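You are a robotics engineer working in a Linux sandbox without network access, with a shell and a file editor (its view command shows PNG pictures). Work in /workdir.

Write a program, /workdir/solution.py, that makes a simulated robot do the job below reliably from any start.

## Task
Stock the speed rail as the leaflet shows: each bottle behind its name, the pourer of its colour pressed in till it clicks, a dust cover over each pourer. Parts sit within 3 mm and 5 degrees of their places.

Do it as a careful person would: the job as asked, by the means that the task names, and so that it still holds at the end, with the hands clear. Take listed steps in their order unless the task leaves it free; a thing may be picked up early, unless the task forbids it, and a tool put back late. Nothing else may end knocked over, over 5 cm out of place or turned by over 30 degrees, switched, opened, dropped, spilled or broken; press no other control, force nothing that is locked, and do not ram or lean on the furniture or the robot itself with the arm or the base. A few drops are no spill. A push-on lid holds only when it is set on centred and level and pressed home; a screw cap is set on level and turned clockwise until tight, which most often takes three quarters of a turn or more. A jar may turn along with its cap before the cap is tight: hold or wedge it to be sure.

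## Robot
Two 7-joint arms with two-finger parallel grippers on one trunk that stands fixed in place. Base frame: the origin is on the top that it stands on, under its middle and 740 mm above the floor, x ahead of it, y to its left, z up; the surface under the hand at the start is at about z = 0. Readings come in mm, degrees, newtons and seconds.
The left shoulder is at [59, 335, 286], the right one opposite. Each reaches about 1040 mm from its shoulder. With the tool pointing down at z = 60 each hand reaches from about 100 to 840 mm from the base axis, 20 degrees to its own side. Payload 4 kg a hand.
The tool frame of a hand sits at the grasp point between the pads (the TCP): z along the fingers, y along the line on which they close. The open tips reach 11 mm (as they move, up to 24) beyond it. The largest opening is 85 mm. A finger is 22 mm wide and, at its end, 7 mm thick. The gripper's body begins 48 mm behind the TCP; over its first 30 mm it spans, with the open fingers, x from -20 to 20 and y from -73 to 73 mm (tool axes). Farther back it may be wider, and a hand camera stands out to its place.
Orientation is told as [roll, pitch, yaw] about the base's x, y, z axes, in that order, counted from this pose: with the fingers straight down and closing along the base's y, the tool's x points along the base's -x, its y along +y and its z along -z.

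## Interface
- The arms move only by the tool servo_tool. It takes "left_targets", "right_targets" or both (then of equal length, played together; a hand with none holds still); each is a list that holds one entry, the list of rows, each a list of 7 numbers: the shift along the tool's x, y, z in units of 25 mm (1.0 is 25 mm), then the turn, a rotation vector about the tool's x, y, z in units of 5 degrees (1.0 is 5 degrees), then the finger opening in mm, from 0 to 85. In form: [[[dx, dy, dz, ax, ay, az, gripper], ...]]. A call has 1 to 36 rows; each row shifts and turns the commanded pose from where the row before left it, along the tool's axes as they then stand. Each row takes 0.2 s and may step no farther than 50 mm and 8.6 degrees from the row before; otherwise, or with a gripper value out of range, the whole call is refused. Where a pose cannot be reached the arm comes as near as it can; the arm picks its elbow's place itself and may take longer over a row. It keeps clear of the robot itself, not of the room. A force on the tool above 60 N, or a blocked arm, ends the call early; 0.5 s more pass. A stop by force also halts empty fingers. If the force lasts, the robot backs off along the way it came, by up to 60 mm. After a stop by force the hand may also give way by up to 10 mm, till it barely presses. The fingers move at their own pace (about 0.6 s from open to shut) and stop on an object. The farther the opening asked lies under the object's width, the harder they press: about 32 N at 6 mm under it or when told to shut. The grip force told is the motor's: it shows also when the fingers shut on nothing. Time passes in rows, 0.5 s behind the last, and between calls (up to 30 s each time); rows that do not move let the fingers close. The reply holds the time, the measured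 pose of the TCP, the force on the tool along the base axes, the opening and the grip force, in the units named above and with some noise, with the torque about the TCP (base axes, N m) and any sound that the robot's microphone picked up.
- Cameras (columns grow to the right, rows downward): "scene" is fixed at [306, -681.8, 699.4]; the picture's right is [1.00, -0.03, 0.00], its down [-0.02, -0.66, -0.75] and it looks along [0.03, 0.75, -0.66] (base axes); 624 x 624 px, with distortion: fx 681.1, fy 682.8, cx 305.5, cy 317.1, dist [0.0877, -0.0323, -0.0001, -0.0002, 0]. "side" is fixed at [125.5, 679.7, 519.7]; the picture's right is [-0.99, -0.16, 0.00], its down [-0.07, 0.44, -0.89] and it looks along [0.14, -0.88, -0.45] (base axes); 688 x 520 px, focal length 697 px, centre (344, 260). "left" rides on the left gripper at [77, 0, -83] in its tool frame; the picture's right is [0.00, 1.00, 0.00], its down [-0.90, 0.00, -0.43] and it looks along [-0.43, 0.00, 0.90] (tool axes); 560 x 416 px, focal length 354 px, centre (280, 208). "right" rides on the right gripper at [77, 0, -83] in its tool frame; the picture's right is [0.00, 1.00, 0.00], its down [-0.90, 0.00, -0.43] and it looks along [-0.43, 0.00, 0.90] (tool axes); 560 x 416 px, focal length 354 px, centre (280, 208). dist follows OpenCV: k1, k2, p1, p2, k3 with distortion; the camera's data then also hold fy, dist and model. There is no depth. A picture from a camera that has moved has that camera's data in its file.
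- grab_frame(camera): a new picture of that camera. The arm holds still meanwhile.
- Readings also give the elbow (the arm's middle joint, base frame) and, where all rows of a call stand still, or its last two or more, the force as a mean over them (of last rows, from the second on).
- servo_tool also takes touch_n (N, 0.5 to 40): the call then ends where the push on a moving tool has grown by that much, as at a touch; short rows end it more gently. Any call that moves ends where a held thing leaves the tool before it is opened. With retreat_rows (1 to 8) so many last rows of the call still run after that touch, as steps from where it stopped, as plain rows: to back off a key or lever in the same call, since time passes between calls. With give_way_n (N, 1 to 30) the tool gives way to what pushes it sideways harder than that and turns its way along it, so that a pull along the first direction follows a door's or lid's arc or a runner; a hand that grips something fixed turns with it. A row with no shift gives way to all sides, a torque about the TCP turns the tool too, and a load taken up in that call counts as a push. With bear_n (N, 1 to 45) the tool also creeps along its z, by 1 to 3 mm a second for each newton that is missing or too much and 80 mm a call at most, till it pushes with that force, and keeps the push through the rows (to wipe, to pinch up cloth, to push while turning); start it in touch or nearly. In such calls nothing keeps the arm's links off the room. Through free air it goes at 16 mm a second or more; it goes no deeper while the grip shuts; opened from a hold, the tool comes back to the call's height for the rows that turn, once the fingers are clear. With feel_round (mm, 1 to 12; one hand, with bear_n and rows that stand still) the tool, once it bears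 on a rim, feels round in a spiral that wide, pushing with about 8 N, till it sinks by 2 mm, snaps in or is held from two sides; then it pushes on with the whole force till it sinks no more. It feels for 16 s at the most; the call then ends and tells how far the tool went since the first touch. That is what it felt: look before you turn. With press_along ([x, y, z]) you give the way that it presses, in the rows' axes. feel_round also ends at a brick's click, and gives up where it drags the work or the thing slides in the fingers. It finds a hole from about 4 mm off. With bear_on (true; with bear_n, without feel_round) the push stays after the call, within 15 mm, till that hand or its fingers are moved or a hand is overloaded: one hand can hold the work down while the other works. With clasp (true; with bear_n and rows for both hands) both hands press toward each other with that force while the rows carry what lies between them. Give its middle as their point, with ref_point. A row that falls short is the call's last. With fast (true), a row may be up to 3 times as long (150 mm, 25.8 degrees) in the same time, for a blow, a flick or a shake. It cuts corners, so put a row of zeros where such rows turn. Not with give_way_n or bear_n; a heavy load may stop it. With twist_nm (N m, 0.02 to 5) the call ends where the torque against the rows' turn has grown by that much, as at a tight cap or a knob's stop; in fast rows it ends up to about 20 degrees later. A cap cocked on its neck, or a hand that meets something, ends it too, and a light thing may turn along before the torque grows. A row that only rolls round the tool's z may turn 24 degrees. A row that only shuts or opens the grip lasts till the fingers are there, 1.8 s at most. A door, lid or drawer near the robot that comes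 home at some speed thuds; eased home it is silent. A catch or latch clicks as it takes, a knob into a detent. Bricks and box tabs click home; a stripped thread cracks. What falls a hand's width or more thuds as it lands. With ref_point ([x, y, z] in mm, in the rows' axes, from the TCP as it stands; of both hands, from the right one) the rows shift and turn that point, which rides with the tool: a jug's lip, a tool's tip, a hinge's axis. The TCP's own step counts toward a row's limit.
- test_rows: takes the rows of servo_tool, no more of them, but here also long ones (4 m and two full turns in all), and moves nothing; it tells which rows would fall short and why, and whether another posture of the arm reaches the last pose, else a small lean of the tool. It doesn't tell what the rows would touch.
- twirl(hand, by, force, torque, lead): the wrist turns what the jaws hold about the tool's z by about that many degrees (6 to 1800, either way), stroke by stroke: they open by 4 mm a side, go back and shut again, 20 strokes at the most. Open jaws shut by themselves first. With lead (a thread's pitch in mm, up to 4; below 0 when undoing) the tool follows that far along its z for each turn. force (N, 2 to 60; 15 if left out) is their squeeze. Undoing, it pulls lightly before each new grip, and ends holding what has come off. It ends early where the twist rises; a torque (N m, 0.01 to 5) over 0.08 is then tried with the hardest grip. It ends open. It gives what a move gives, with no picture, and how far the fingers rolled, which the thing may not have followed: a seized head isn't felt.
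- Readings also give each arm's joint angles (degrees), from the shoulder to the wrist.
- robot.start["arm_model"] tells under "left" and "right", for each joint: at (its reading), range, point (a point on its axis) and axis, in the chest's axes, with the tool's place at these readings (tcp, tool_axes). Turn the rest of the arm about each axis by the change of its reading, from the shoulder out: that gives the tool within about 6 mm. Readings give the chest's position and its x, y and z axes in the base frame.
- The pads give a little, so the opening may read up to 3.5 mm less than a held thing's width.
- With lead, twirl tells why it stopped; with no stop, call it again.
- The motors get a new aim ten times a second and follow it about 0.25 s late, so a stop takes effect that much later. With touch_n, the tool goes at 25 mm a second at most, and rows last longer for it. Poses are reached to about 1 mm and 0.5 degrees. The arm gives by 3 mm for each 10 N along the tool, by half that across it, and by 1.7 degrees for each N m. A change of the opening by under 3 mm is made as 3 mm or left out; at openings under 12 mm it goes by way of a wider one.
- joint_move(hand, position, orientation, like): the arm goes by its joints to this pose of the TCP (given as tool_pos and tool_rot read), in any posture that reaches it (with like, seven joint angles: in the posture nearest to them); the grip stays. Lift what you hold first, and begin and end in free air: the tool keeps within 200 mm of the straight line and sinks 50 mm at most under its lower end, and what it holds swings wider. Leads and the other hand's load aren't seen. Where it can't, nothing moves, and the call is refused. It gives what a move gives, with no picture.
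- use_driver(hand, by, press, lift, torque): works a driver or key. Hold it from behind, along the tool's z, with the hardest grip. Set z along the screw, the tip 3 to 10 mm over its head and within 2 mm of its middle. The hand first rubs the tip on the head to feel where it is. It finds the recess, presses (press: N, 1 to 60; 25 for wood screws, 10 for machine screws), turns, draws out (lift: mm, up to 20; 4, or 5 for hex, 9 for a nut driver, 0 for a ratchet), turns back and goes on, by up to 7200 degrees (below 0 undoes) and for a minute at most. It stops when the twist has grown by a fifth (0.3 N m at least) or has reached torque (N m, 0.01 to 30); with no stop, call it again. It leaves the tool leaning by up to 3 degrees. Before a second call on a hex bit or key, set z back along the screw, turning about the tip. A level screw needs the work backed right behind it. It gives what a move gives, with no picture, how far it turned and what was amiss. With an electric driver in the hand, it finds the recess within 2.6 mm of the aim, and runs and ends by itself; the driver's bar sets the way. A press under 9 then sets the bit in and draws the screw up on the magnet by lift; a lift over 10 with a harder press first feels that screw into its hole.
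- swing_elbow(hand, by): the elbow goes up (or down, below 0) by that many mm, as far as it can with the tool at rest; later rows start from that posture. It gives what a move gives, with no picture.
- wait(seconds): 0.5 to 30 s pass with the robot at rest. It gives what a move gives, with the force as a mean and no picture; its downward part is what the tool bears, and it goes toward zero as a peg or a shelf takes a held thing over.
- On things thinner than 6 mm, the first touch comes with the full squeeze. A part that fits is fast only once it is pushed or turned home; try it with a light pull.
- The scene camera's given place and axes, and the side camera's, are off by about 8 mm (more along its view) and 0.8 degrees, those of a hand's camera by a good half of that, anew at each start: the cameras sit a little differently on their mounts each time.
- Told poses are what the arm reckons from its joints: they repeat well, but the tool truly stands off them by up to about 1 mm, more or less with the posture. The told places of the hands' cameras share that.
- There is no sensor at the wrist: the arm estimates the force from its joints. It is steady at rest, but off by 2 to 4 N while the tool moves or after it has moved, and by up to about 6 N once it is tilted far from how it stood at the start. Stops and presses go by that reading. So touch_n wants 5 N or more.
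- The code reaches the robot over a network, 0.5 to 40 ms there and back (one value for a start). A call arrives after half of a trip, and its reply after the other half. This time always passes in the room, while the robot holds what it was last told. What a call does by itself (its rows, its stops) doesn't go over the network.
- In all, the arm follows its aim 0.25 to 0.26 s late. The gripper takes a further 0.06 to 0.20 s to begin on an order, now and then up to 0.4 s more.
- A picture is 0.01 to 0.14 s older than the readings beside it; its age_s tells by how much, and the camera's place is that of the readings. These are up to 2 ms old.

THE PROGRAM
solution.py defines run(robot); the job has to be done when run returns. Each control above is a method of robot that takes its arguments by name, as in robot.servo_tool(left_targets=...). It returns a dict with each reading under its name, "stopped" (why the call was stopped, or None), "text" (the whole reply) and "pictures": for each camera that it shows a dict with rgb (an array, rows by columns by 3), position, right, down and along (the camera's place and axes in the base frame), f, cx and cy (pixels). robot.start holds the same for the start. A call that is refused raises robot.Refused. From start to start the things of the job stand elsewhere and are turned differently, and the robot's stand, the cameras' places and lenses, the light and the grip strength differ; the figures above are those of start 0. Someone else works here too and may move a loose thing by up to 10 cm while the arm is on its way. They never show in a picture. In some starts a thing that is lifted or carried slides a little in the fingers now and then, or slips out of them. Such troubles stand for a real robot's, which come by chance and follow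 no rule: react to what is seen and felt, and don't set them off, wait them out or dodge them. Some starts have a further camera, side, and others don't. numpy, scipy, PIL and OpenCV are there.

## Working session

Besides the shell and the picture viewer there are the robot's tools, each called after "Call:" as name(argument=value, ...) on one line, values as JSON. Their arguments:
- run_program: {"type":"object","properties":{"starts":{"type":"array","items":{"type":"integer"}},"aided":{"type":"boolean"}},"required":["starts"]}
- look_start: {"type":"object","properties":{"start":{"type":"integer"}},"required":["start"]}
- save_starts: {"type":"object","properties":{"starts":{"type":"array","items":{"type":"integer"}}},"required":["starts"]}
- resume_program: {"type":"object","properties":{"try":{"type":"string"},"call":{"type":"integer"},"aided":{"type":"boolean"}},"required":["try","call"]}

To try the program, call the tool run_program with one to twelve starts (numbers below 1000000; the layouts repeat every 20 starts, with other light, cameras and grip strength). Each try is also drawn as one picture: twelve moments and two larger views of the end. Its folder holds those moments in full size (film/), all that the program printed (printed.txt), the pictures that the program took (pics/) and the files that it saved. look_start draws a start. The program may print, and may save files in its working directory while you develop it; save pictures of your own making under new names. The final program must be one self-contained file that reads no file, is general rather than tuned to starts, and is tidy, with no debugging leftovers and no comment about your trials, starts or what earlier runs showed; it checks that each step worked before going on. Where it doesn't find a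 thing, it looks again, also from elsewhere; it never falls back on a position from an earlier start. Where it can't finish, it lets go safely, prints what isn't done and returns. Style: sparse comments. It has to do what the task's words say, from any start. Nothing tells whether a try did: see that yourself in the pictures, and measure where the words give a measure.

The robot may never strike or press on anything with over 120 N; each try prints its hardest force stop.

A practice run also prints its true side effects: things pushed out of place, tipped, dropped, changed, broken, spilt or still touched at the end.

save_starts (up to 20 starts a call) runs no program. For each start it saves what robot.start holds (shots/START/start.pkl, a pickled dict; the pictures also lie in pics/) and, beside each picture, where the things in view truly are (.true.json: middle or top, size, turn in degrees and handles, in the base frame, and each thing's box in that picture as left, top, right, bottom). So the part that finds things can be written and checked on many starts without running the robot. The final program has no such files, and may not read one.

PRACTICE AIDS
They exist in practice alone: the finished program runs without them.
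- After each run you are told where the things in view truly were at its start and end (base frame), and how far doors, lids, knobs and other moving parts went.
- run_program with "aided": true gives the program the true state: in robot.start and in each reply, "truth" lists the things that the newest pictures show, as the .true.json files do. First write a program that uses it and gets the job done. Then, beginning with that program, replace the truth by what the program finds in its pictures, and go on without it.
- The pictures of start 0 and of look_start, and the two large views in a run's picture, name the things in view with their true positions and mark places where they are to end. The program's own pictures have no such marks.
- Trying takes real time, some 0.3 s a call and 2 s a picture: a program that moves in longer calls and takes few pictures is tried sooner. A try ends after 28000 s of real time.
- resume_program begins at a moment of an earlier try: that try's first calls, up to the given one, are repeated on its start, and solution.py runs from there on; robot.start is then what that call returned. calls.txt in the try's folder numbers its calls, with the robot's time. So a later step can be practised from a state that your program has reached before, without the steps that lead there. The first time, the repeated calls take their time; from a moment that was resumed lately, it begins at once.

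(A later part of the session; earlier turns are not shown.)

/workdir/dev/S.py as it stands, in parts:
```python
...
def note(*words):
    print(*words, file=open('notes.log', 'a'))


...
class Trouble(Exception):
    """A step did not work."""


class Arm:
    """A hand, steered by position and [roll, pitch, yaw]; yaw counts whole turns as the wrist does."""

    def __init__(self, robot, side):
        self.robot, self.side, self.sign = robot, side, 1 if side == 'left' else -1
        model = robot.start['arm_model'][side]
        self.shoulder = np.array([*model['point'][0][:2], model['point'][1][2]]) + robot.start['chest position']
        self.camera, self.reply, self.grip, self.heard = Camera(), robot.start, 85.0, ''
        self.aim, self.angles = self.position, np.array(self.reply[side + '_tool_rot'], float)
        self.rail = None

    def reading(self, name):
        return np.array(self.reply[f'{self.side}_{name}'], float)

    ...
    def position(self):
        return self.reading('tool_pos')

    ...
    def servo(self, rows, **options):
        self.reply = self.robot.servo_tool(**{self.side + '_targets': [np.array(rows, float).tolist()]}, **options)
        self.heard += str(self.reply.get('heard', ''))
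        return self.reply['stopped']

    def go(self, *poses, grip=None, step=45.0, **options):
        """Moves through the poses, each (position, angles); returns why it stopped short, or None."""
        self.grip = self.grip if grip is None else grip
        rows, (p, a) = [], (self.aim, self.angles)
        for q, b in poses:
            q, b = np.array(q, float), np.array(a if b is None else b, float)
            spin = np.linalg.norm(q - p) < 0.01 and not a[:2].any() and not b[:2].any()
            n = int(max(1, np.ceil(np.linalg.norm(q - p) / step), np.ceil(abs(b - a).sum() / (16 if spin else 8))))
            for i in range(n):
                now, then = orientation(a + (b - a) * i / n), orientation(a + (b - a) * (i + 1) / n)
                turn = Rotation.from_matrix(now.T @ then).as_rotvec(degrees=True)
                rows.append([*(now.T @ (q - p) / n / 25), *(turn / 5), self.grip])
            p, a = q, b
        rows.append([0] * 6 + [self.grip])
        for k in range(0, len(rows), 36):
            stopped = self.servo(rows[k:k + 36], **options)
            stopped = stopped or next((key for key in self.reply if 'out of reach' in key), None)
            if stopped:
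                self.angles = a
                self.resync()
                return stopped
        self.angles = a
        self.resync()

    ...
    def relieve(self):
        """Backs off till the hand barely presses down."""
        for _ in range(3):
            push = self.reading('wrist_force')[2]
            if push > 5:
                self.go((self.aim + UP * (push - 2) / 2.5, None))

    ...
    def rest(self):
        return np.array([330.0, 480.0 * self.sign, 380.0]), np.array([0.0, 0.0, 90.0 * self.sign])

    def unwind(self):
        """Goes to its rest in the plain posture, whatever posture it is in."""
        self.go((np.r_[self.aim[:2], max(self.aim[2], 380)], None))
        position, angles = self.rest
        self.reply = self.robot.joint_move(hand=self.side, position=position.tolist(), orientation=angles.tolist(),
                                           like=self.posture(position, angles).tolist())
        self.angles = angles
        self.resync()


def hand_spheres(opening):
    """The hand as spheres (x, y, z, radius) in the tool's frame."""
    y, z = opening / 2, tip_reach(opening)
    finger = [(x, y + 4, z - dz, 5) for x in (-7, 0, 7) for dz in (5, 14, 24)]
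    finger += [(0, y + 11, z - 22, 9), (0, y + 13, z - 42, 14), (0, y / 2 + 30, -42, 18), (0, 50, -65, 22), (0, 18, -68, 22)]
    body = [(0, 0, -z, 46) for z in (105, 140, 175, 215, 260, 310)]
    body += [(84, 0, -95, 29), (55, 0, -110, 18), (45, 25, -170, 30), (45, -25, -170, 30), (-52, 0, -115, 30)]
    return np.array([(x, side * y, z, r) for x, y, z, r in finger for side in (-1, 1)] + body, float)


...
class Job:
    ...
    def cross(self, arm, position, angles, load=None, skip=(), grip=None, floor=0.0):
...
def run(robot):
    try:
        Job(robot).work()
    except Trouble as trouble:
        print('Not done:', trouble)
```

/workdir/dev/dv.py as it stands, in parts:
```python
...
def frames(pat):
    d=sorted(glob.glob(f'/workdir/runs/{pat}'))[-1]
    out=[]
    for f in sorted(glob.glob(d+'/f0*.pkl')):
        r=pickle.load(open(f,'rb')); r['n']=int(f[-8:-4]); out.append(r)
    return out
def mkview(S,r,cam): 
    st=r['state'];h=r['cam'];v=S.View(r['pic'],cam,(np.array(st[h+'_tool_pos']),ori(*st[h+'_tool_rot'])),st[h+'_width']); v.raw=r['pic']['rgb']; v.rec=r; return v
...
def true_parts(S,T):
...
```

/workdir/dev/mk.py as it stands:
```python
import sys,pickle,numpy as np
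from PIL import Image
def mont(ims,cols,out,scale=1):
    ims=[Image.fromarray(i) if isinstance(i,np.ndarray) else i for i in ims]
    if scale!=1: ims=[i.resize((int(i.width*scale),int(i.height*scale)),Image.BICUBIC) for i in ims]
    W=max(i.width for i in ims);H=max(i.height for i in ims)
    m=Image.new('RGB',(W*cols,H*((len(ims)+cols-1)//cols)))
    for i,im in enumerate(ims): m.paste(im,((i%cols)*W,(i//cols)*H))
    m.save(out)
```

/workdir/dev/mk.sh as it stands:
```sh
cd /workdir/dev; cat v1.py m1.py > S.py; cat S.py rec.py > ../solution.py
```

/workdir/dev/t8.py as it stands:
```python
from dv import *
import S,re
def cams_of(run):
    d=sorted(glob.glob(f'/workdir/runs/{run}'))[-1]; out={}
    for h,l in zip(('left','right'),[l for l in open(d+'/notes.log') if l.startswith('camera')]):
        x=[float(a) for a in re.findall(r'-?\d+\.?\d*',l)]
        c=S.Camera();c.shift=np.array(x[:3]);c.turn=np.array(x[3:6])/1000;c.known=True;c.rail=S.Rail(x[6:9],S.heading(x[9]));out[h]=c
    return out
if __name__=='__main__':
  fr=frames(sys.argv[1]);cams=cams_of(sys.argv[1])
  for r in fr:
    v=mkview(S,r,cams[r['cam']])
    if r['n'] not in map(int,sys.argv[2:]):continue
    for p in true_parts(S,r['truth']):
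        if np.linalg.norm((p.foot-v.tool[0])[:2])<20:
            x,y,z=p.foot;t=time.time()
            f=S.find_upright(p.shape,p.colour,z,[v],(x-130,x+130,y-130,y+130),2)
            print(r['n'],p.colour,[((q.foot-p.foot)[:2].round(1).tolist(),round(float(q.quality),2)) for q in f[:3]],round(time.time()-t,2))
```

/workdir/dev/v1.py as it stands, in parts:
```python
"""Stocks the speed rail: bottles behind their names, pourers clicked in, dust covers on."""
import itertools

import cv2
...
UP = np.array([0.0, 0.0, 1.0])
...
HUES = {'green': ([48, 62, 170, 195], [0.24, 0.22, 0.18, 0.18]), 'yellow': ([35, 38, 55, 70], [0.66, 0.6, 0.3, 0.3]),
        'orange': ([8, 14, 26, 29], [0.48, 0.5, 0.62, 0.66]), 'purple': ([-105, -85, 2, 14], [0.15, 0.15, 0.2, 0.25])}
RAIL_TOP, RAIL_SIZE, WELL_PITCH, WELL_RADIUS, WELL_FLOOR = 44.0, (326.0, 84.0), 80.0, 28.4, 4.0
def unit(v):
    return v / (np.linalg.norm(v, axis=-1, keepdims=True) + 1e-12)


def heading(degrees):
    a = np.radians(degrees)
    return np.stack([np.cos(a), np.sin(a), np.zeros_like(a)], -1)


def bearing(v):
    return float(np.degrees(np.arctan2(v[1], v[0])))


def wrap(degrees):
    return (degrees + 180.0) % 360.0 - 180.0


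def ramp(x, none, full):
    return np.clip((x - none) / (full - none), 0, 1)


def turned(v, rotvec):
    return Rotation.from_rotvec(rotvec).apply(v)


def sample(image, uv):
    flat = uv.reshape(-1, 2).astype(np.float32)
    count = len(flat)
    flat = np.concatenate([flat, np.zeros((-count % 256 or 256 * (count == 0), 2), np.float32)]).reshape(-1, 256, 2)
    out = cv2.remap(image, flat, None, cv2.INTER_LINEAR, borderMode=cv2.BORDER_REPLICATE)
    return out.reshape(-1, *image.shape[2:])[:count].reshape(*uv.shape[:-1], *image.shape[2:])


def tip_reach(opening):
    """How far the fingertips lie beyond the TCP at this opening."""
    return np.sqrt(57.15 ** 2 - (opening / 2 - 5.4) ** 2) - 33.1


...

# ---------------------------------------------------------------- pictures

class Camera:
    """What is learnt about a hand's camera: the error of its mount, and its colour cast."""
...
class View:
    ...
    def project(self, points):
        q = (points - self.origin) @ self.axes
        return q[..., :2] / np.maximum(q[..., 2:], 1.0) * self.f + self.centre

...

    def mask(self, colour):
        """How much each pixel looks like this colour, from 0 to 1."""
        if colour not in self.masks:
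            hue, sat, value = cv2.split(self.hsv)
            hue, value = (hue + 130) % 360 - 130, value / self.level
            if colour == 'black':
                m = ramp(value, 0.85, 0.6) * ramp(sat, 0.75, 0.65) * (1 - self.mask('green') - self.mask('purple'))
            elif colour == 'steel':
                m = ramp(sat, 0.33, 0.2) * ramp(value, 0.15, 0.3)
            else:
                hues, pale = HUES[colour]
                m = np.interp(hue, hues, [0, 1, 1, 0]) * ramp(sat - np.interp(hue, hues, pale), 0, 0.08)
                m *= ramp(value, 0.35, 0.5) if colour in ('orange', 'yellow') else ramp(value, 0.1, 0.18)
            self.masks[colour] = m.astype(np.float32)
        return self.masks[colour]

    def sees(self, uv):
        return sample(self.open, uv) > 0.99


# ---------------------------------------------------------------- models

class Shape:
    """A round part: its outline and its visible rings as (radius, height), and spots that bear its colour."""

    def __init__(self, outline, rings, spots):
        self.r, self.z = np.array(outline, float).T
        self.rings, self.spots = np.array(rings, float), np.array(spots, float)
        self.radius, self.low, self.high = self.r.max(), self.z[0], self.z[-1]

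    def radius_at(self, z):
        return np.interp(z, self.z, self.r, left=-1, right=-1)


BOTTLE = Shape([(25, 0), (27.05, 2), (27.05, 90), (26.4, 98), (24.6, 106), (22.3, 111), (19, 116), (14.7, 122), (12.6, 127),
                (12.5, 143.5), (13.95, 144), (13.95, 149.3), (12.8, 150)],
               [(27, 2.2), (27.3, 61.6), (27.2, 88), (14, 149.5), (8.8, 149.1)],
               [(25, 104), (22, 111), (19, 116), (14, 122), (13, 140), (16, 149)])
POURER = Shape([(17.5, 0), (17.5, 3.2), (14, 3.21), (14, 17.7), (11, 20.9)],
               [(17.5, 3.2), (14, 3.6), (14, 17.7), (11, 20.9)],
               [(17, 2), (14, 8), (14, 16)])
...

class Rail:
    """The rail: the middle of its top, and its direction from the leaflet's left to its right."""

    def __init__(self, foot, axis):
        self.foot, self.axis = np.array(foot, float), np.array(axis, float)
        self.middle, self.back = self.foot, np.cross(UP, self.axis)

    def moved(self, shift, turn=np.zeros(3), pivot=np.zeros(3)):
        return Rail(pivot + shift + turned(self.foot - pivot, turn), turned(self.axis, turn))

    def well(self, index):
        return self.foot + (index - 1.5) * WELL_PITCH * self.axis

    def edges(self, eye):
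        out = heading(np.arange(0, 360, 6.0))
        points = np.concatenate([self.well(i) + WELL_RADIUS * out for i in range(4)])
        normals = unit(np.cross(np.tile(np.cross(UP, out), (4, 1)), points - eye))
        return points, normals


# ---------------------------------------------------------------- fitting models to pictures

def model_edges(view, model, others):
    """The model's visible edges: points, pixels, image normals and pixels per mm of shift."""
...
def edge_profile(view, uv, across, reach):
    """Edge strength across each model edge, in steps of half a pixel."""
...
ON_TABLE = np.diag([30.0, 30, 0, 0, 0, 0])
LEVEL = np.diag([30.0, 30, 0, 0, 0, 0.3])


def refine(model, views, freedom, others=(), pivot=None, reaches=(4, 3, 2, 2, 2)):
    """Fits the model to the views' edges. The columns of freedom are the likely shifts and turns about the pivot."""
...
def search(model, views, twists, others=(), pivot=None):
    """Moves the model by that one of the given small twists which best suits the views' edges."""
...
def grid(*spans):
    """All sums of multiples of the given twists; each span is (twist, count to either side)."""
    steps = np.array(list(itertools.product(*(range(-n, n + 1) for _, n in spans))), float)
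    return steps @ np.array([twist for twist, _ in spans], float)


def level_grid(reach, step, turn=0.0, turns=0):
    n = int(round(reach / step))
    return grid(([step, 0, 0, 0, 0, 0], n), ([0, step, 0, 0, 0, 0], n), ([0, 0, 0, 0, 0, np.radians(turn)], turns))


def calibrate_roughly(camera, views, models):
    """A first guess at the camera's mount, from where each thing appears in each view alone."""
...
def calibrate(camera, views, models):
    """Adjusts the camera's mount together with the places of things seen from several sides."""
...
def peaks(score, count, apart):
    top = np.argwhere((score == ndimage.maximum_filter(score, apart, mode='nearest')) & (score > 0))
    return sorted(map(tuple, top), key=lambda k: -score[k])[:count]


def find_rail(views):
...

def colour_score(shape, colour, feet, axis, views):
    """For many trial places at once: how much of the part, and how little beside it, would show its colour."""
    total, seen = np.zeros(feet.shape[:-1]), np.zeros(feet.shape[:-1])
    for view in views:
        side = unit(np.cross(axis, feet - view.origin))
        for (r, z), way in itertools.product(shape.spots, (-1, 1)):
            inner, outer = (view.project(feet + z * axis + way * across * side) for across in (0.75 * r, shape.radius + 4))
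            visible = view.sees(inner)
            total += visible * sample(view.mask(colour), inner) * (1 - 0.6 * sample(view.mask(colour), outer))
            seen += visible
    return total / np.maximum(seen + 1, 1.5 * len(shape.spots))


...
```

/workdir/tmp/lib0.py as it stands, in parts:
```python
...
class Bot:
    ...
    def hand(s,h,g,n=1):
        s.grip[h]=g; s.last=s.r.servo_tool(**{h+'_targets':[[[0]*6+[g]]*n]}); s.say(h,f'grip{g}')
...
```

View /tmp/a.png

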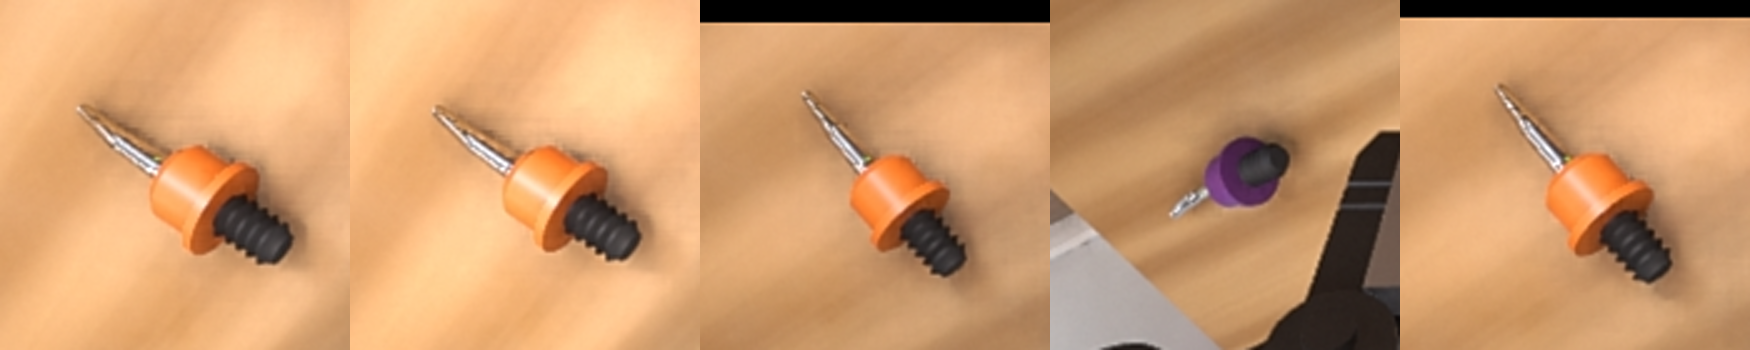

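```bash
cd /workdir/dev; cp v1.py v2.py; python - <<'E'
s=open('v2.py').read()
s=s.replace("import itertools\n","import copy\nimport itertools\n")
s=s.replace("""def bearing(v):
    return float(np.degrees(np.arctan2(v[1], v[0])))
""","""def bearing(v):
    return np.degrees(np.arctan2(v[..., 1], v[..., 0]))


def dot(a, b):
    return (a * b).sum(-1)
""")
old=s[s.index("    def mask(self, colour):"):s.index("# ---------------------------------------------------------------- fitting")]
new='''    def mask(self, colour):
        """How much each pixel looks like this colour, from 0 to 1."""
        if colour not in self.masks:
            hue, sat, value = cv2.split(self.hsv)
            hue, value = (hue + 130) % 360 - 130, value / self.level
            if colour == 'black':
                m = ramp(value, 0.85, 0.6) * ramp(sat, 0.75, 0.65) * (1 - self.mask('green') - self.mask('purple'))
            elif colour == 'steel':
                m = ramp(sat, 0.33, 0.2) * ramp(value, 0.15, 0.3)
            elif colour == 'wood':
                m = (abs(hue - 34) < 9) & (abs(sat - 0.5) < 0.2) & (value > 0.62)
            else:
                hues, pale = HUES[colour]
                m = np.interp(hue, hues, [0, 1, 1, 0]) * ramp(sat - np.interp(hue, hues, pale), 0, 0.08)
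                m *= ramp(value, 0.35, 0.5) if colour in ('orange', 'yellow') else ramp(value, 0.1, 0.18)
            self.masks[colour] = m.astype(np.float32)
        return self.masks[colour]

    def sees(self, uv):
        return sample(self.open, uv) > 0.99

    def emptiness(self, points):
        """How far round each point nothing but bare counter is seen."""
        bare = cv2.distanceTransform(np.uint8(self.mask('wood') * self.open), cv2.DIST_L2, 3)
        return sample(bare, self.project(points)) * ((points - self.origin) @ self.axes[:, 2]) / self.f

    def without(self, parts):
        """The same view, blind where these parts stand."""
        view = copy.copy(self)
        view.open = self.open.copy()
        for part in parts:
            for low, high, r in part.shape.hull:
                points = np.vstack([part.ring(r + 1, z, 12) for z in (low, high)])
                if ((points - self.origin) @ self.axes[:, 2]).min() > 20:
                    cv2.fillConvexPoly(view.open, cv2.convexHull(np.int32(self.project(points))), 0)
        return view


# ---------------------------------------------------------------- models

class Shape:
    """A round part. Outline, visible rings and spots that bear its colour are (radius, height); hull lists enclosing
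    cylinders (low, high, radius). While it stands, it is seen between the heights in shown, and in colour above tinted."""

    def __init__(self, outline, rings, spots=(), hull=(), shown=(-np.inf, np.inf), tinted=0.0):
        self.r, self.z = np.array(outline, float).T
        self.rings, self.spots, self.hull, self.shown, self.tinted = rings, spots, hull, shown, tinted
        self.radius, self.low, self.high = self.r.max(), self.z[0], self.z[-1]
        self.middle = (self.low + self.high) / 2

    def radius_at(self, z):
        return np.interp(z, self.z, self.r, left=-1, right=-1)

    def lowest(self, feet, axes):
        rise = axes[..., 2:]
        return feet[..., 2] + (self.z * rise - self.r * np.sqrt(np.maximum(1 - rise ** 2, 0))).min(-1)


BOTTLE = Shape([(25, 0), (27.05, 2), (27.05, 90), (26.4, 98), (24.6, 106), (22.3, 111), (19, 116), (14.7, 122), (12.6, 127),
                (12.5, 143.5), (13.95, 144), (13.95, 149.3), (12.8, 150)],
               [(27, 2.2), (27.3, 61.6), (27.2, 88), (14, 149.5), (8.8, 149.1)],
               [(27, 4), (27, 28), (27, 52), (25, 104), (22, 111), (19, 116), (14, 122), (13, 138), (15, 148)],
               [(0, 112, 27), (112, 124, 21), (124, 150, 14)], tinted=94)
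POURER = Shape([(4.5, -22), (7, -18), (7.8, -0.01), (17.5, 0), (17.5, 3.2), (14, 3.21), (14, 17.7), (11, 20.9), (3.3, 20.91), (2.8, 42)],
               [(17.5, -0.001), (17.5, 3.2), (14, 3.6), (14, 17.7), (11, 20.9)], [(17, 2), (14, 8), (14, 16)],
               [(-22, 0, 8), (0, 21, 17.5), (21, 60, 11)], shown=(0, 20.95))
COVER = Shape([(17.75, 0), (17.75, 60.8), (15.2, 64.1)], [(17.8, 0), (17.8, 60.8), (15.2, 64.1)],
              [(18, 3), (18, 22), (18, 41), (18, 60)], [(0, 64, 18)])
SPOUT = Shape([(2.7, 0), (2.3, 18.3)], [(2.3, 18.3)])
VENT = Shape([(1.4, 0), (1.4, 0.1)], [(1.4, 0.1)])
WELL = Shape([(WELL_RADIUS, -0.01), (WELL_RADIUS, 0)], [(WELL_RADIUS, 0)])


class Part:
    """A round part at a place: the foot of its axis (a pourer's flange), and the axis."""

    def __init__(self, shape, colour, foot, axis=UP):
        self.shape, self.colour = shape, colour
        self.foot, self.axis = np.array(foot, float), np.array(axis, float)
        self.quality = 0.0

    def at(self, height):
        return self.foot + height * self.axis

    def ring(self, radius, height, count):
        e1 = unit(np.cross(self.axis, [0.31, 0.87, 0.38]))
        t = np.linspace(0, 2 * np.pi, count, endpoint=False)[:, None]
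        return self.at(height) + radius * (np.cos(t) * e1 + np.sin(t) * np.cross(self.axis, e1))

    def moved(self, shift, turn=np.zeros(3), pivot=np.zeros(3)):
        return Part(self.shape, self.colour, pivot + shift + turned(self.foot - pivot, turn), turned(self.axis, turn))

    def flipped(self):
        return Part(self.shape, self.colour, self.at(2 * self.shape.middle), -self.axis)

    @property
    def middle(self):
        return self.at(self.shape.middle)

    @property
    def tilt(self):
        return float(np.degrees(np.arccos(np.clip(self.axis[2], -1, 1))))

    @property
    def fallen(self):
        return self.tilt > 20

    def spheres(self):
        """Small spheres (x, y, z, radius) that cover the part's surface."""
        rings = [self.ring(r - 3, z, 8) for low, high, r in self.shape.hull
                 for z in np.linspace(low + 3, high - 3, int((high - low) / 30) + 2)]
        return np.pad(np.vstack(rings), ((0, 0), (0, 1)), constant_values=3)

    def hides(self, points, eye, beyond=False):
        """Whether the part lies between each point and the eye (or anywhere on that line)."""
        way = unit(eye - points)
        span = np.hypot(self.shape.radius, (self.shape.high - self.shape.low) / 2)
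        nearest = dot(self.middle - points, way)
        start = nearest - span if beyond else np.maximum(nearest - span, 1.5)
        t = start[:, None] + np.linspace(0, 1, 64) * np.maximum(nearest + span - start, 0)[:, None]
        d = points - self.foot
        z = (d @ self.axis)[:, None] + t * (way @ self.axis)[:, None]
        r2 = dot(d, d)[:, None] + 2 * t * dot(d, way)[:, None] + t * t - z * z
        return (np.sqrt(np.maximum(r2, 0)) < self.shape.radius_at(z) - 0.25).any(1)

    def edges(self, eye):
        """Points on the edges seen from the eye, with the normals of their planes of sight."""
        s, a = self.shape, self.axis
        h = (eye - self.foot) @ a
        near = eye - self.foot - h * a
        d = np.linalg.norm(near) + 1e-6
        e1 = near / d
        e2 = np.cross(a, e1)
        z = np.arange(s.low + 0.7, s.high, 1.5)
        r = s.radius_at(z)
        segment = np.searchsorted(s.z, z) - 1
        slope = np.diff(s.r)[segment] / np.diff(s.z)[segment]
        c = (r - slope * (z - h)) / d
        z, r, slope, c = (np.tile(v[abs(c) < 0.98], 2)[:, None] for v in (z, r, slope, c))
        out = c * e1 + np.sqrt(1 - c * c) * np.repeat([1, -1], len(c) // 2)[:, None] * e2
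        points, normals = [self.foot + z * a + r * out], [unit(out - slope * a)]
        for r, z in s.rings:
            points.append(self.ring(r, z, 48))
            out = points[-1] - self.at(z)
            n = unit(np.cross(np.cross(a, out), points[-1] - eye))
            normals.append(n * np.sign(dot(n, out))[:, None])
        points, normals = np.concatenate(points), np.concatenate(normals)
        z = (points - self.foot) @ a
        seen = ~self.hides(points, eye) & (self.fallen | (z > s.shown[0]) & (z < s.shown[1]))
        return points[seen], normals[seen]


''' + s[s.index("class Rail:"):s.index("# ---------------------------------------------------------------- fitting")]
s=s.replace(old,new)
s=s.replace("""LEVEL = np.diag([30.0, 30, 0, 0, 0, 0.3])
""","""LEVEL = np.diag([30.0, 30, 0, 0, 0, 0.3])
FREE = np.diag([30.0, 30, 30, 0.3, 0.3, 0.3])
""")
old=s[s.index("def colour_score"):]
new='''def find_leaflet(rail, views):
    """The middle of the foot of the white board behind the rail and half its width, or None."""
    along, behind = np.arange(-450, 451, 10.0), np.arange(70, 400, 3.0)
    plane = rail.foot * [1, 1, 0] + along[:, None, None] * rail.axis + behind[:, None] * rail.back
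    white = sum(view.sees(uv) * (sample(view.mask('steel'), uv) - sample(view.mask('wood'), uv))
                for view in views for uv in [view.project(plane)])
    white = ndimage.minimum_filter1d(white, 3, axis=1) > 0
    first = np.where(white.any(1), behind[white.argmax(1)], np.inf) - 4
    foot = np.percentile(first[abs(along) < 130], 25, method='lower')
    if foot < np.inf:
        runs = ndimage.label(ndimage.binary_closing(abs(first - foot) < 22, np.ones(7)))[0]
        span = along[runs == np.bincount(runs)[1:].argmax() + 1]
        return rail.foot * [1, 1, 0] + foot * rail.back + span.mean() * rail.axis, max(np.ptp(span) / 2 + 10, 210)


def read_names(rail, views):
    """The colours of the bars over the rail's names, from left to right, or None."""
    tints = np.array([(-0.9, -0.7, -0.9), (0.05, -0.05, -0.65), (-0.05, -0.55, -0.9), (-0.55, -0.8, -0.5)])
    along, height = np.meshgrid(np.arange(-30, 31, 2.0), np.arange(28, 36, 0.5))
    bars = [[], [], [], []]
    for view, i in itertools.product(views, range(4)):
        front = rail.well(i) * [1, 1, 0] - rail.back * RAIL_SIZE[1] / 2
        uv = view.project(front + along[..., None] * rail.axis + height[..., None] * UP)
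        if unit(front - view.origin) @ rail.back > 0.25 and view.sees(uv).all():
            bars[i].append(np.median(np.log(sample(view.rgb, uv) + 0.02), axis=(0, 1)))
    if all(bars):
        seen, known = ((v - v.mean(0)) @ (np.eye(3) - 0.27) for v in (np.array([np.mean(b, 0) for b in bars]), tints))
        match = seen @ known.T / np.linalg.norm(seen) / np.linalg.norm(known)
        *_, second, best = sorted((match[range(4), order].sum(), order) for order in itertools.permutations(range(4)))
        note('names', round(best[0], 2), round(second[0], 2))
        if best[0] > max(0.7, second[0] + 0.1):
            return [list(HUES)[k] for k in best[1]]


def colour_score(shape, colour, feet, axes, views, fallen=False):
    """For many trial poses at once: how much of the part, and how little beside it, would show its colour."""
    spots = [(r, z, shape.radius, colour) for r, z in shape.spots if fallen or z > shape.tinted]
    spots += [(5, z, 8, 'black') for z in (-12, -18) if fallen and shape is POURER]
    total, seen = np.zeros(feet.shape[:-1]), np.zeros(feet.shape[:-1])
    for view in views:
        side = unit(np.cross(axes, feet - view.origin))
        for (r, z, widest, paint), way in itertools.product(spots, (-1, 1)):
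            inner, outer = (view.project(feet + z * axes + way * across * side) for across in (0.75 * r, widest + 4))
            visible = view.sees(inner)
            total += visible * sample(view.mask(paint), inner) * (1 - 0.6 * sample(view.mask(paint), outer))
            seen += visible
    return total / np.maximum(seen + 1, (3 if fallen and len(views) > 1 else 1.5) * len(spots))


def likeness(part, views, others=()):
    """How well the part's outline parts its colour from the rest, from 0 to 1."""
    contrast = []
    for view in views:
        points, uv, across, slope = model_edges(view, part, others)
        z = (points - part.foot) @ part.axis
        rim = ~part.hides(points + 1.5 * unit(slope), view.origin, beyond=True)
        rim &= (z > (0 if part.fallen else part.shape.tinted) - 0.1) & (z < part.shape.shown[1])
        gap = (2 + 1.5 * np.linalg.norm(slope, axis=1, keepdims=True)) * across
        contrast += list((sample(view.mask(part.colour), uv - gap) - sample(view.mask(part.colour), uv + gap))[rim])
    return max(np.sum(contrast), 0) / max(len(contrast), 30)


def ranked(parts, views, others):
    """The parts by how well both their edges and their colour suit the views, without doubles."""
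    kept = []
    for part in parts:
        part.quality = np.sqrt(part.quality * likeness(part, views, others))
    for part in sorted(parts, key=lambda p: -p.quality):
        if all(np.linalg.norm(part.middle - p.middle) > 1.5 * part.shape.radius for p in kept + [o for o in others if o.shape is part.shape]):
            kept.append(part)
    return kept


def adjust(part, views, others=(), reach=4.0):
    """Fits a part that is close to where it is believed to be, keeping its height."""
    part = search(part, views, level_grid(reach, 0.5, 2.0, 3 * part.fallen), others)
    return refine(part, views, LEVEL, others, reaches=(3, 2, 2))


def find_like(model, views, area, count=1, others=()):
    """Parts at the model's height and tilt with their feet in the area (x0, x1, y0, y1), the likeliest first."""
    feet = np.stack(np.broadcast_arrays(np.arange(*area[:2], 4.0)[:, None], np.arange(*area[2:], 4.0), model.foot[2]), -1)
    score = ndimage.gaussian_filter(colour_score(model.shape, model.colour, feet, model.axis, views, model.fallen), 1.0)
    rough = [search(model.moved(feet[k] - model.foot), views, level_grid(18, 1), others)
             for k in peaks(score * (score > 0.25), 3 * count + 3, 7)]
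    return ranked([adjust(part, views, others) for part in rough], views, others)


def find_fallen(shape, colour, views, area, others):
    """Parts that lie or lean in the area, the likeliest first. It takes views from several sides."""
    random = np.random.default_rng(0)
    blind = [view.without(others) for view in views]
    core = 105.0 if shape is BOTTLE else shape.middle

    def rate(cores, axes):
        feet = cores - core * axes
        lowest = shape.lowest(feet, axes)
        return colour_score(shape, colour, feet, axes, blind, True) - 0.03 * np.maximum(-lowest, 0) - 0.001 * abs(lowest)

    cells = np.stack(np.meshgrid(np.arange(*area[:2], 6.0), np.arange(*area[2:], 6.0), shape.radius + np.array([0, 12, 28, 44])), -1).reshape(-1, 3)
    seen, inside = np.sum([(v.sees(uv), v.sees(uv) * sample(v.mask(colour), uv)) for v in blind for uv in [v.project(cells)]], 0)
    cells = cells[inside > 0.6 * np.maximum(seen, 2)]
    if not len(cells):
        return []
    cores = cells[random.integers(len(cells), size=20000)]
    axes = unit(random.normal(size=cores.shape) * [1, 1, 0.3])
    score = rate(cores, axes)
    for spread, count in ((1.0, 24), (0.7, 16), (0.5, 12), (0.3, 8), (0.2, 6)):
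        best = []
        while len(best) < count and score.max() > -1:
            best.append(score.argmax())
            score[(np.linalg.norm(cores - cores[best[-1]], axis=1) < shape.radius) & (axes @ axes[best[-1]] > 0.8)] = -1
        cores = np.repeat(cores[best], 300, 0) + spread * 5 * random.normal(size=(300 * len(best), 3))
        axes = unit(np.repeat(axes[best], 300, 0) + spread * 0.2 * random.normal(size=cores.shape))
        score = rate(cores, axes)
    found = []
    for k in score.reshape(-1, 300).argmax(1) + 300 * np.arange(len(best)):
        part = Part(shape, colour, cores[k] - core * axes[k], axes[k])
        sideways = unit(np.cross(part.axis, UP))
        shifts = grid(*[(np.r_[1.3 * way, 0, 0, 0], 4) for way in (part.axis, sideways, np.cross(sideways, part.axis))])
        turns = grid(*[(np.r_[0, 0, 0, 0.03 * way], 5) for way in (sideways, np.cross(sideways, part.axis))])
        for twists in (shifts, turns, shifts):
            part = search(part, views, twists, others)
        found += [refine(p, views, FREE, others) for p in [part, part.flipped()][:1 + (shape is COVER)]]
    return ranked(found, views, others)


def spout_direction(pourer, view, yaws):
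    """That one of the yaws in which the spout bends away from the upright pourer's axis."""
    def strength(yaw):
        way = heading(yaw)
        spout = Part(SPOUT, 'steel', pourer.at(42.4), unit(8 * way + 16.5 * pourer.axis))
        total = 0.0
        for piece, others in ((spout, []), (Part(VENT, 'steel', pourer.at(23.7) - 7.5 * way), [spout, pourer])):
            _, uv, across, _ = model_edges(view, piece, others)
            edge = edge_profile(view, uv, across, 0.5)[1].mean(1)
            total += np.mean(edge / (edge + 8)) if len(uv) > 10 else 0.3
        return total

    return max(max(yaws, key=strength) + np.arange(-5, 5.1), key=strength)


def fit_in_hand(part, view):
    """The held part's pose, given where it was before it may have slid or swung between the pads."""
    x, y, z = view.tool[1].T
    pivot, step = view.tool[0] + 10 * z, 1.5 if part.shape is BOTTLE else 5.0
    twists = grid((np.r_[0.5 * x, 0, 0, 0], 7), (np.r_[0.4 * y, 0, 0, 0], 6), (np.r_[0.7 * z, 0, 0, 0], 7))
    freedom = np.array([np.r_[5 * x, 0, 0, 0], np.r_[2 * y, 0, 0, 0], np.r_[10 * z, 0, 0, 0], np.r_[0, 0, 0, 0.04 / step ** 1.5 * y]]).T
    fits = []
    for slide, swing in [(0, 0), *itertools.product((0, 9, 18), np.arange(-5, 6))]:
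        guess = search(part.moved(-slide * UP, np.radians(swing * step) * y, pivot), [view], twists, pivot=pivot)
        fit = refine(guess, [view], freedom, pivot=pivot, reaches=(3, 2, 2, 2))
        fits.append((fit.quality - 0.02 * abs(swing) - 0.002 * slide, len(fits), fit))
        if fits[0][0] > 0.8:
            break
    return max(fits)[2]
'''
s=s.replace(old,new)
open('v2.py','w').write(s)
E
cat > m2.py <<'E'


def note(*words):
    print(*[np.round(w, 2).tolist() if isinstance(w, (np.ndarray, np.floating, float)) else w for w in words], file=open('notes.log', 'a'))


# ---------------------------------------------------------------- arms

UPPER_ARM, FOREARM, WRIST_TO_TCP = 420.8, 314.3, 309.5


def orientation(angles):
    """The tool's axes at [roll, pitch, yaw]. A pitch above 0 leans the wrist toward the yaw's heading."""
    turn = Rotation.from_euler('xyz', np.reshape(angles, (-1, 3)), degrees=True).as_matrix()
    return turn.reshape(*np.shape(angles), 3) * [-1, 1, -1]


def hand_spheres(opening):
    """The hand as spheres (x, y, z, radius) in the tool's frame."""
    y, z = opening / 2, tip_reach(opening)
    finger = [(x, y + 4, z - dz, 5) for x in (-6, 6) for dz in (5, 14, 24)]
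    finger += [(0, y + 11, z - 22, 9), (0, y + 13, z - 42, 14), (0, y / 2 + 30, -42, 18), (0, 50, -65, 22), (0, 18, -68, 22)]
    body = [(0, 0, -z, 46) for z in (105, 140, 175, 215, 260, 310)]
    body += [(84, 0, -95, 29), (55, 0, -110, 18), (45, 25, -170, 30), (45, -25, -170, 30), (-52, 0, -115, 30)]
    return np.array([(x, side * y, z, r) for x, y, z, r in finger for side in (-1, 1)] + body, float)


class Trouble(Exception):
    """A step did not work."""


class Arm:
    """A hand, steered by position and [roll, pitch, yaw]; yaw counts whole turns as the wrist does."""

    def __init__(self, robot, side):
        self.robot, self.side, self.sign = robot, side, 1 if side == 'left' else -1
        model = robot.start['arm_model'][side]
        self.shoulder = np.array([*model['point'][0][:2], model['point'][1][2]]) + robot.start['chest position']
        self.rest = np.array([250.0, 500.0 * self.sign, 380.0]), np.array([0.0, 0.0, 90.0 * self.sign])
        self.camera, self.reply, self.grip, self.heard = Camera(), robot.start, 85.0, ''
        self.angles = self.reading('tool_rot')
        self.rail = self.load = None

    def reading(self, name):
        return np.array(self.reply[f'{self.side}_{name}'], float)

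    @property
    def position(self):
        return self.reading('tool_pos')

    @property
    def axes(self):
        return orientation(self.reading('tool_rot'))

    @property
    def width(self):
        return float(self.reading('width'))

    @property
    def resting(self):
        return np.linalg.norm(self.position - self.rest[0]) < 20

    @property
    def held(self):
        return Part(self.load.shape, self.load.colour, self.position + self.axes @ self.load.foot, self.axes @ self.load.axis)

    def hold(self, part):
        self.load = Part(part.shape, part.colour, (part.foot - self.position) @ self.axes, part.axis @ self.axes)

    def pose_over(self, seat, yaw):
        """The pose that holds the load upright with its foot at the seat."""
        angles = np.array([0, -np.degrees(np.arctan2(-self.load.axis[0], -self.load.axis[2])), yaw])
        return seat - orientation(angles) @ self.load.foot, angles

    def take_in(self, reply, angles):
        self.reply = reply
        self.angles = angles + wrap(self.reading('tool_rot') - angles)
        self.heard += str(reply.get('heard', ''))
        if self.load and (self.width < 3 or 'left the tool' in (reply['stopped'] or '')):
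            self.load = None
            raise Trouble('it slipped out of the fingers')
        return reply['stopped'] or next((key for key in reply if 'out of reach' in key), None)

    def servo(self, rows, angles, **options):
        reply = self.robot.servo_tool(**{self.side + '_targets': [np.array(rows, float).tolist()]}, **options)
        return self.take_in(reply, angles)

    def go(self, *poses, step=40.0, **options):
        """Moves through the poses, each (position, angles or None); returns why it stopped short, or None."""
        rows, passed, p, a = [], [], self.position, self.angles
        for q, b in poses:
            q, b = np.array(q, float), np.array(a if b is None else b, float)
            n = int(max(1, np.ceil(np.linalg.norm(q - p) / step), np.ceil(abs(b - a).sum() / 8)))
            for i in range(n):
                passed.append(a + (b - a) * (i + 1) / n)
                now = orientation(a + (b - a) * i / n)
                turn = Rotation.from_matrix(now.T @ orientation(passed[-1])).as_rotvec(degrees=True)
                rows.append([*(now.T @ (q - p) / n / 25), *(turn / 5), self.grip])
            p, a = q, b
        rows.append([0] * 6 + [self.grip])
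        for k in range(0, len(rows), 36):
            stopped = self.servo(rows[k:k + 36], passed[min(k + 18, len(passed) - 1)], **options)
            if stopped:
                return stopped

    def move(self, *poses, **options):
        stopped = self.go(*poses, **options)
        if stopped:
            raise Trouble(f'the {self.side} hand was stopped ({stopped})')

    def rise(self, by):
        self.move((self.position + UP * by, None))

    def fingers(self, opening):
        self.grip, self.load = opening, None
        self.servo([[0] * 6 + [opening]], self.angles)

    def release(self):
        """Backs off till the hand barely presses down, and opens the fingers."""
        for _ in range(3):
            push = self.reading('wrist_force')[2]
            if push > 6:
                self.go((self.position + UP * (push - 2) / 2.5, None))
        self.fingers(min(self.width + 21, 85))

    def look(self):
        picture = self.robot.grab_frame(camera=self.side)['pictures'][self.side]
        return View(picture, self.camera, (self.position, self.axes), self.width)

    def posture(self, positions, angles):
        """Joint angles for these poses with the elbow straight above the line from shoulder to wrist."""
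        x, y, z = np.moveaxis(orientation(angles), -1, 0)
        reach = positions - WRIST_TO_TCP * z - self.shoulder
        d, way = np.linalg.norm(reach, axis=-1), bearing(reach)
        arccos = lambda c: np.arccos(np.clip(c, -1, 1))
        lean = arccos(reach[..., 2] / d) - arccos((UPPER_ARM ** 2 + d * d - FOREARM ** 2) / (2 * UPPER_ARM * d))
        bend = arccos((d * d - UPPER_ARM ** 2 - FOREARM ** 2) / (2 * UPPER_ARM * FOREARM))
        forearm = np.sin(lean + bend)[..., None] * heading(way) + np.cos(lean + bend)[..., None] * UP
        hinge, level = unit(np.cross(forearm, z)), heading(way + 90)
        twist = np.arctan2(dot(np.cross(level, hinge), forearm), dot(level, hinge))
        rough = self.sign * (angles[..., 2] - way)
        spin = 180 - rough - wrap(-self.sign * np.degrees(np.arctan2(dot(hinge, x), dot(hinge, y))) - rough)
        middle = np.degrees([lean, 0 * d, bend, self.sign * twist, arccos(dot(forearm, z))])
        return np.stack([-self.sign * way, *middle, spin], -1)

    def strain(self, positions, angles):
        """How near these poses bring the joints to their ends; infinite where they are out of reach."""
        joints = self.posture(positions, angles)
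        slack = np.minimum(joints - [-110, -60, -90, 20, -150, 12, -145], [110, 100, 90, 141, 150, 113, 169] - joints)
        return np.where(slack.min(-1) < 0, np.inf, np.maximum([0, 0, 0, 25, 30, 12, 12] - slack, 0).sum(-1) / 3)

    def lift_elbow(self):
        plain = self.shoulder[2] + UPPER_ARM * np.cos(np.radians(self.posture(self.position, self.angles)[1]))
        sag = plain - self.reading('elbow')[2]
        if sag > 70:
            note('elbow', sag)
            self.take_in(self.robot.swing_elbow(hand=self.side, by=float(sag - 15)), self.angles)

    def unwind(self):
        """Goes to its rest in the plain posture, whatever posture it is in."""
        self.go((np.r_[self.position[:2], max(self.position[2], 380)], None))
        position, angles = self.rest
        self.take_in(self.robot.joint_move(hand=self.side, position=position.tolist(), orientation=angles.tolist(),
                                           like=self.posture(position, angles).tolist()), angles)


# ---------------------------------------------------------------- the bar

BLOCK_SIZE = (264.0, 66.0, 30.0)
COUNTER = (40, 640, -560, 560)


def cylinder_distance(points, foot, axis, low, high, radius):
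    d = points - foot
    z = d @ axis
    r = np.sqrt(np.maximum(dot(d, d) - z * z, 0)) - radius
    h = np.maximum(low - z, z - high)
    return np.hypot(np.maximum(r, 0), np.maximum(h, 0)) + np.minimum(np.maximum(r, h), 0)


def box_distance(points, middle, axis, size):
    q = abs((points - middle) @ np.array([axis, np.cross(UP, axis), UP]).T) - np.array(size) / 2
    return np.linalg.norm(np.maximum(q, 0), axis=-1) + np.minimum(q.max(-1), 0)


def placed(spheres, positions, angles):
    """The middles of spheres that ride on the tool, at each of the poses."""
    return positions[..., None, :] + spheres[:, :3] @ np.swapaxes(orientation(angles), -1, -2)


def around(point, reach):
    return point[0] - reach, point[0] + reach, point[1] - reach, point[1] + reach


class Bar:
    """What is known of the counter, and how the hands get about over it. Parts are kept by (shape, colour or number)."""

    def __init__(self, robot):
        self.arms = [Arm(robot, 'left'), Arm(robot, 'right')]
        self.parts, self.views = {}, []
        self.names = self.rail = self.block = self.leaflet = None

    def others(self, *keys):
        return [part for key, part in self.parts.items() if key not in keys]

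    def clearance(self, p, skip=None):
        """How far the points are from everything that is known to stand about."""
        gaps = [p[..., 2], cylinder_distance(p, np.zeros(3), UP, 0, 135, 75),
                cylinder_distance(p, np.array([10.0, 0, 0]), unit(np.array([-0.3, 0, 1])), 0, 900, 25)]
        gaps += [cylinder_distance(p, arm.shoulder, UP, *piece) for arm in self.arms for piece in ((-290, -100, 48), (-100, 60, 58))]
        if self.rail:
            gaps.append(box_distance(p, self.rail.foot - UP * RAIL_TOP / 2, self.rail.axis, (*RAIL_SIZE, RAIL_TOP)))
        if self.block:
            gaps.append(box_distance(p, *self.block, BLOCK_SIZE))
        if self.leaflet:
            d = p - self.leaflet[0]
            behind = d @ self.rail.back
            gaps += [np.maximum(0.5 * d[..., 2] - 0.87 * behind, abs(d @ self.rail.axis) - self.leaflet[1]), 190 - behind]
        gaps += [cylinder_distance(p, part.foot, part.axis, *piece) for part in self.others(skip) for piece in part.shape.hull]
        return np.min(gaps, 0)

    def emptiness(self, points):
        return np.max([view.emptiness(points) for view in self.views], 0)

    def route(self, arm, start, end, spheres, skip=None, floor=0.0):
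        """Poses that lead up, over everything on the straight line and down, or None."""
        count = 3 + int(max(np.linalg.norm(end[0] - start[0]) / 15, abs(end[1] - start[1]).max() / 6))
        share = np.linspace(0, 1, count)[:, None]
        line, turns = (a + share * (b - a) for a, b in zip(start, end))
        line[:, 2] = np.maximum(line[:, 2], floor)
        points, lift, pending = placed(spheres, line, turns), np.zeros(count), np.ones(count, bool)
        while pending.any():
            gap = (self.clearance(points[pending] + lift[pending, None, None] * UP, skip) - spheres[:, 3]).min(-1)
            pending[pending] = gap < 12
            lift += 5 * pending
            if lift.max() > 330:
                return None
        heights = np.where(lift > 0, ndimage.maximum_filter1d(line[:, 2] + lift, 3), line[:, 2])
        corners = [0]
        while corners[-1] < count - 1:
            i = corners[-1]
            corners.append(count - 1 - np.argmax(((heights[i + 1:] - heights[i]) / np.arange(1, count - i)).round(6)[::-1]))
        line[:, 2] = np.interp(np.arange(count), corners, heights[corners])
        if np.isfinite(arm.strain(line, turns)[1:]).all() and abs(np.diff(arm.posture(line, turns), axis=0)).max() < 35:
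            return [(line[i], turns[i]) for i in corners] + [end]

    def travel(self, arm, position, angles, skip=None, floor=0.0):
        for other in self.arms:
            if other is not arm and not other.resting:
                self.park(other)
        spheres = np.vstack([hand_spheres(max(arm.width, arm.grip))] + ([arm.load.spheres()] if arm.load else []))
        start, end = (arm.position, arm.angles), (np.array(position, float), np.array(angles, float))
        poses = self.route(arm, start, end, spheres, skip, floor)
        if not poses:
            via = np.array([380.0, 130.0 * arm.sign, 340.0]), np.array([0, 0, np.clip(arm.sign * end[1][2], 45, 200) * arm.sign])
            legs = self.route(arm, start, via, spheres, skip, floor), self.route(arm, via, end, spheres, skip, floor)
            if not all(legs):
                raise Trouble(f'the {arm.side} hand has no free way')
            poses = legs[0] + legs[1]
        arm.move(*poses, step=30.0 if arm.load else 45.0)
        arm.lift_elbow()

    def park(self, arm):
        if np.linalg.norm(arm.position - arm.rest[0]) > 20:
            start, end = (arm.position, arm.angles), arm.rest
            poses = self.route(arm, start, end, hand_spheres(arm.width), floor=300)
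            if not poses or arm.go(*poses, step=45.0):
                arm.unwind()

    def look_from(self, arm, position, angles, floor=0.0):
        arm.grip = 85.0
        self.travel(arm, position, angles, floor=floor)
        self.views.append(arm.look())
        return self.views[-1]

    def survey(self, arm):
        """Finds the rail, calibrates the hand's camera on it, and finds the parts in sight."""
        s, views = arm.sign, []
        for k, (x, y, yaw) in enumerate(((300, 0, 90), (400, 120, 180), (400, -120, 180), (330, 250, 180), (300, 100, 45))):
            views.append(self.look_from(arm, [x, y * s, 400], [0, 0, yaw * s], 380))
            rail = find_rail(views) if k else None
            if rail and rail.quality > 0.25:
                break
        else:
            raise Trouble('the rail was not found')
        note('rough rail', rail.quality)
        for offset, yaw in (([0, 40 * s, 0], 180), ([0, -30 * s, 0], 90), ([-85, 0, 0], 0)):
            views.append(self.look_from(arm, rail.foot + offset + UP * 180, [0, 0, yaw * s]))
        calibrate_roughly(arm.camera, views, [Part(WELL, 'steel', rail.well(i)) for i in range(4)])
        rail, = calibrate(arm.camera, views, [refine(search(rail, views, level_grid(12, 1, 0.5, 3)), views, LEVEL)])
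        found = []
        for model, count in [(Part(shape, colour, UP * z), 1) for shape, z in ((BOTTLE, 0), (POURER, BLOCK_SIZE[2])) for colour in HUES] + [(Part(COVER, 'black', UP * 0), 4)]:
            found += [part for part in find_like(model, views, COUNTER, count)[:count] if part.quality > 0.55]
        arm.rail, *fitted = calibrate(arm.camera, views, [rail, *found])
        note('camera', arm.camera.shift.round(1), (arm.camera.turn * 1000).round(1), 'rail', arm.rail.foot.round(1), bearing(arm.rail.axis), len(found))
        for part, rough in zip(fitted, found):
            part.quality = rough.quality
            covers = [key for key in self.parts if key[0] is COVER]
            same = [key for key in covers if np.linalg.norm(self.parts[key].foot - part.foot) < 25]
            key = (part.shape, part.colour) if part.shape is not COVER else same[0] if same else (COVER, len(covers))
            if key not in self.parts or part.quality > self.parts[key].quality:
                self.parts[key] = part
        self.rail = arm.rail
        self.names = self.names or read_names(arm.rail, views)

    def explore(self):
        for arm in self.arms:
            arm.unwind()
        for arm in self.arms:
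            self.survey(arm)
        self.leaflet = find_leaflet(self.rail, self.views)
        covers = sorted((self.parts.pop(key) for key in list(self.parts) if key[0] is COVER), key=lambda p: -p.quality)[:4]
        self.parts.update({(COVER, i): cover for i, cover in enumerate(sorted(covers, key=lambda p: p.foot @ self.rail.axis))})
        for key in [*itertools.product((BOTTLE, POURER), HUES), *((COVER, i) for i in range(4))]:
            if key not in self.parts:
                self.hunt(key, [])
        row = np.array([part.foot for part in self.others() if part.shape is POURER])
        self.block = row.mean(0) * [1, 1, 0.5], np.linalg.svd(row - row.mean(0))[2][0]
        for arm, pitch in itertools.product(self.arms, (-10, -20)):
            if not self.names:
                view = self.look_from(arm, self.rail.foot - 70 * self.rail.back + UP * 130, [0, pitch, 10 * arm.sign])
                self.names = read_names(arm.rail, [view])
        if not self.names:
            raise Trouble('the names on the rail could not be read')
        note(self.names, 'leaflet', *(self.leaflet or ()))

    def locate(self, key, view):
        """Finds the part again, close to where it was and at the same height and tilt; tells whether it did."""
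        part, others = self.parts[key], self.others(key)
        found = [adjust(part, [view], others)]
        if found[0].quality < 0.5 or likeness(found[0], [view], others) < 0.1 and part.foot[2] < 100:
            found = [p for p in find_like(part, [view], around(part.foot, 130), 2, others) if p.quality > 0.5]
        note('locate', *([found[0].foot - part.foot, found[0].quality] if found else []))
        if found:
            self.parts[key] = found[0]
        return bool(found)

    def look_round(self, centre):
        """Pictures of the counter about this point from three sides, all by one hand."""
        yaws = np.arange(-30, 320, 15.0)
        options = []
        for arm, height in itertools.product(self.arms, (290, 350)):
            angles = np.c_[0 * yaws, 0 * yaws, yaws * arm.sign]
            spheres = hand_spheres(85)
            for pull in (0, 0.15, 0.3, 0.5):
                position = np.r_[centre[:2] + pull * ([360, 130 * arm.sign] - centre[:2]), height]
                room = (self.clearance(placed(spheres, position, angles)) - spheres[:, 3]).min(-1)
                usable = angles[(arm.strain(position, angles) < 6) & (room > 15)]
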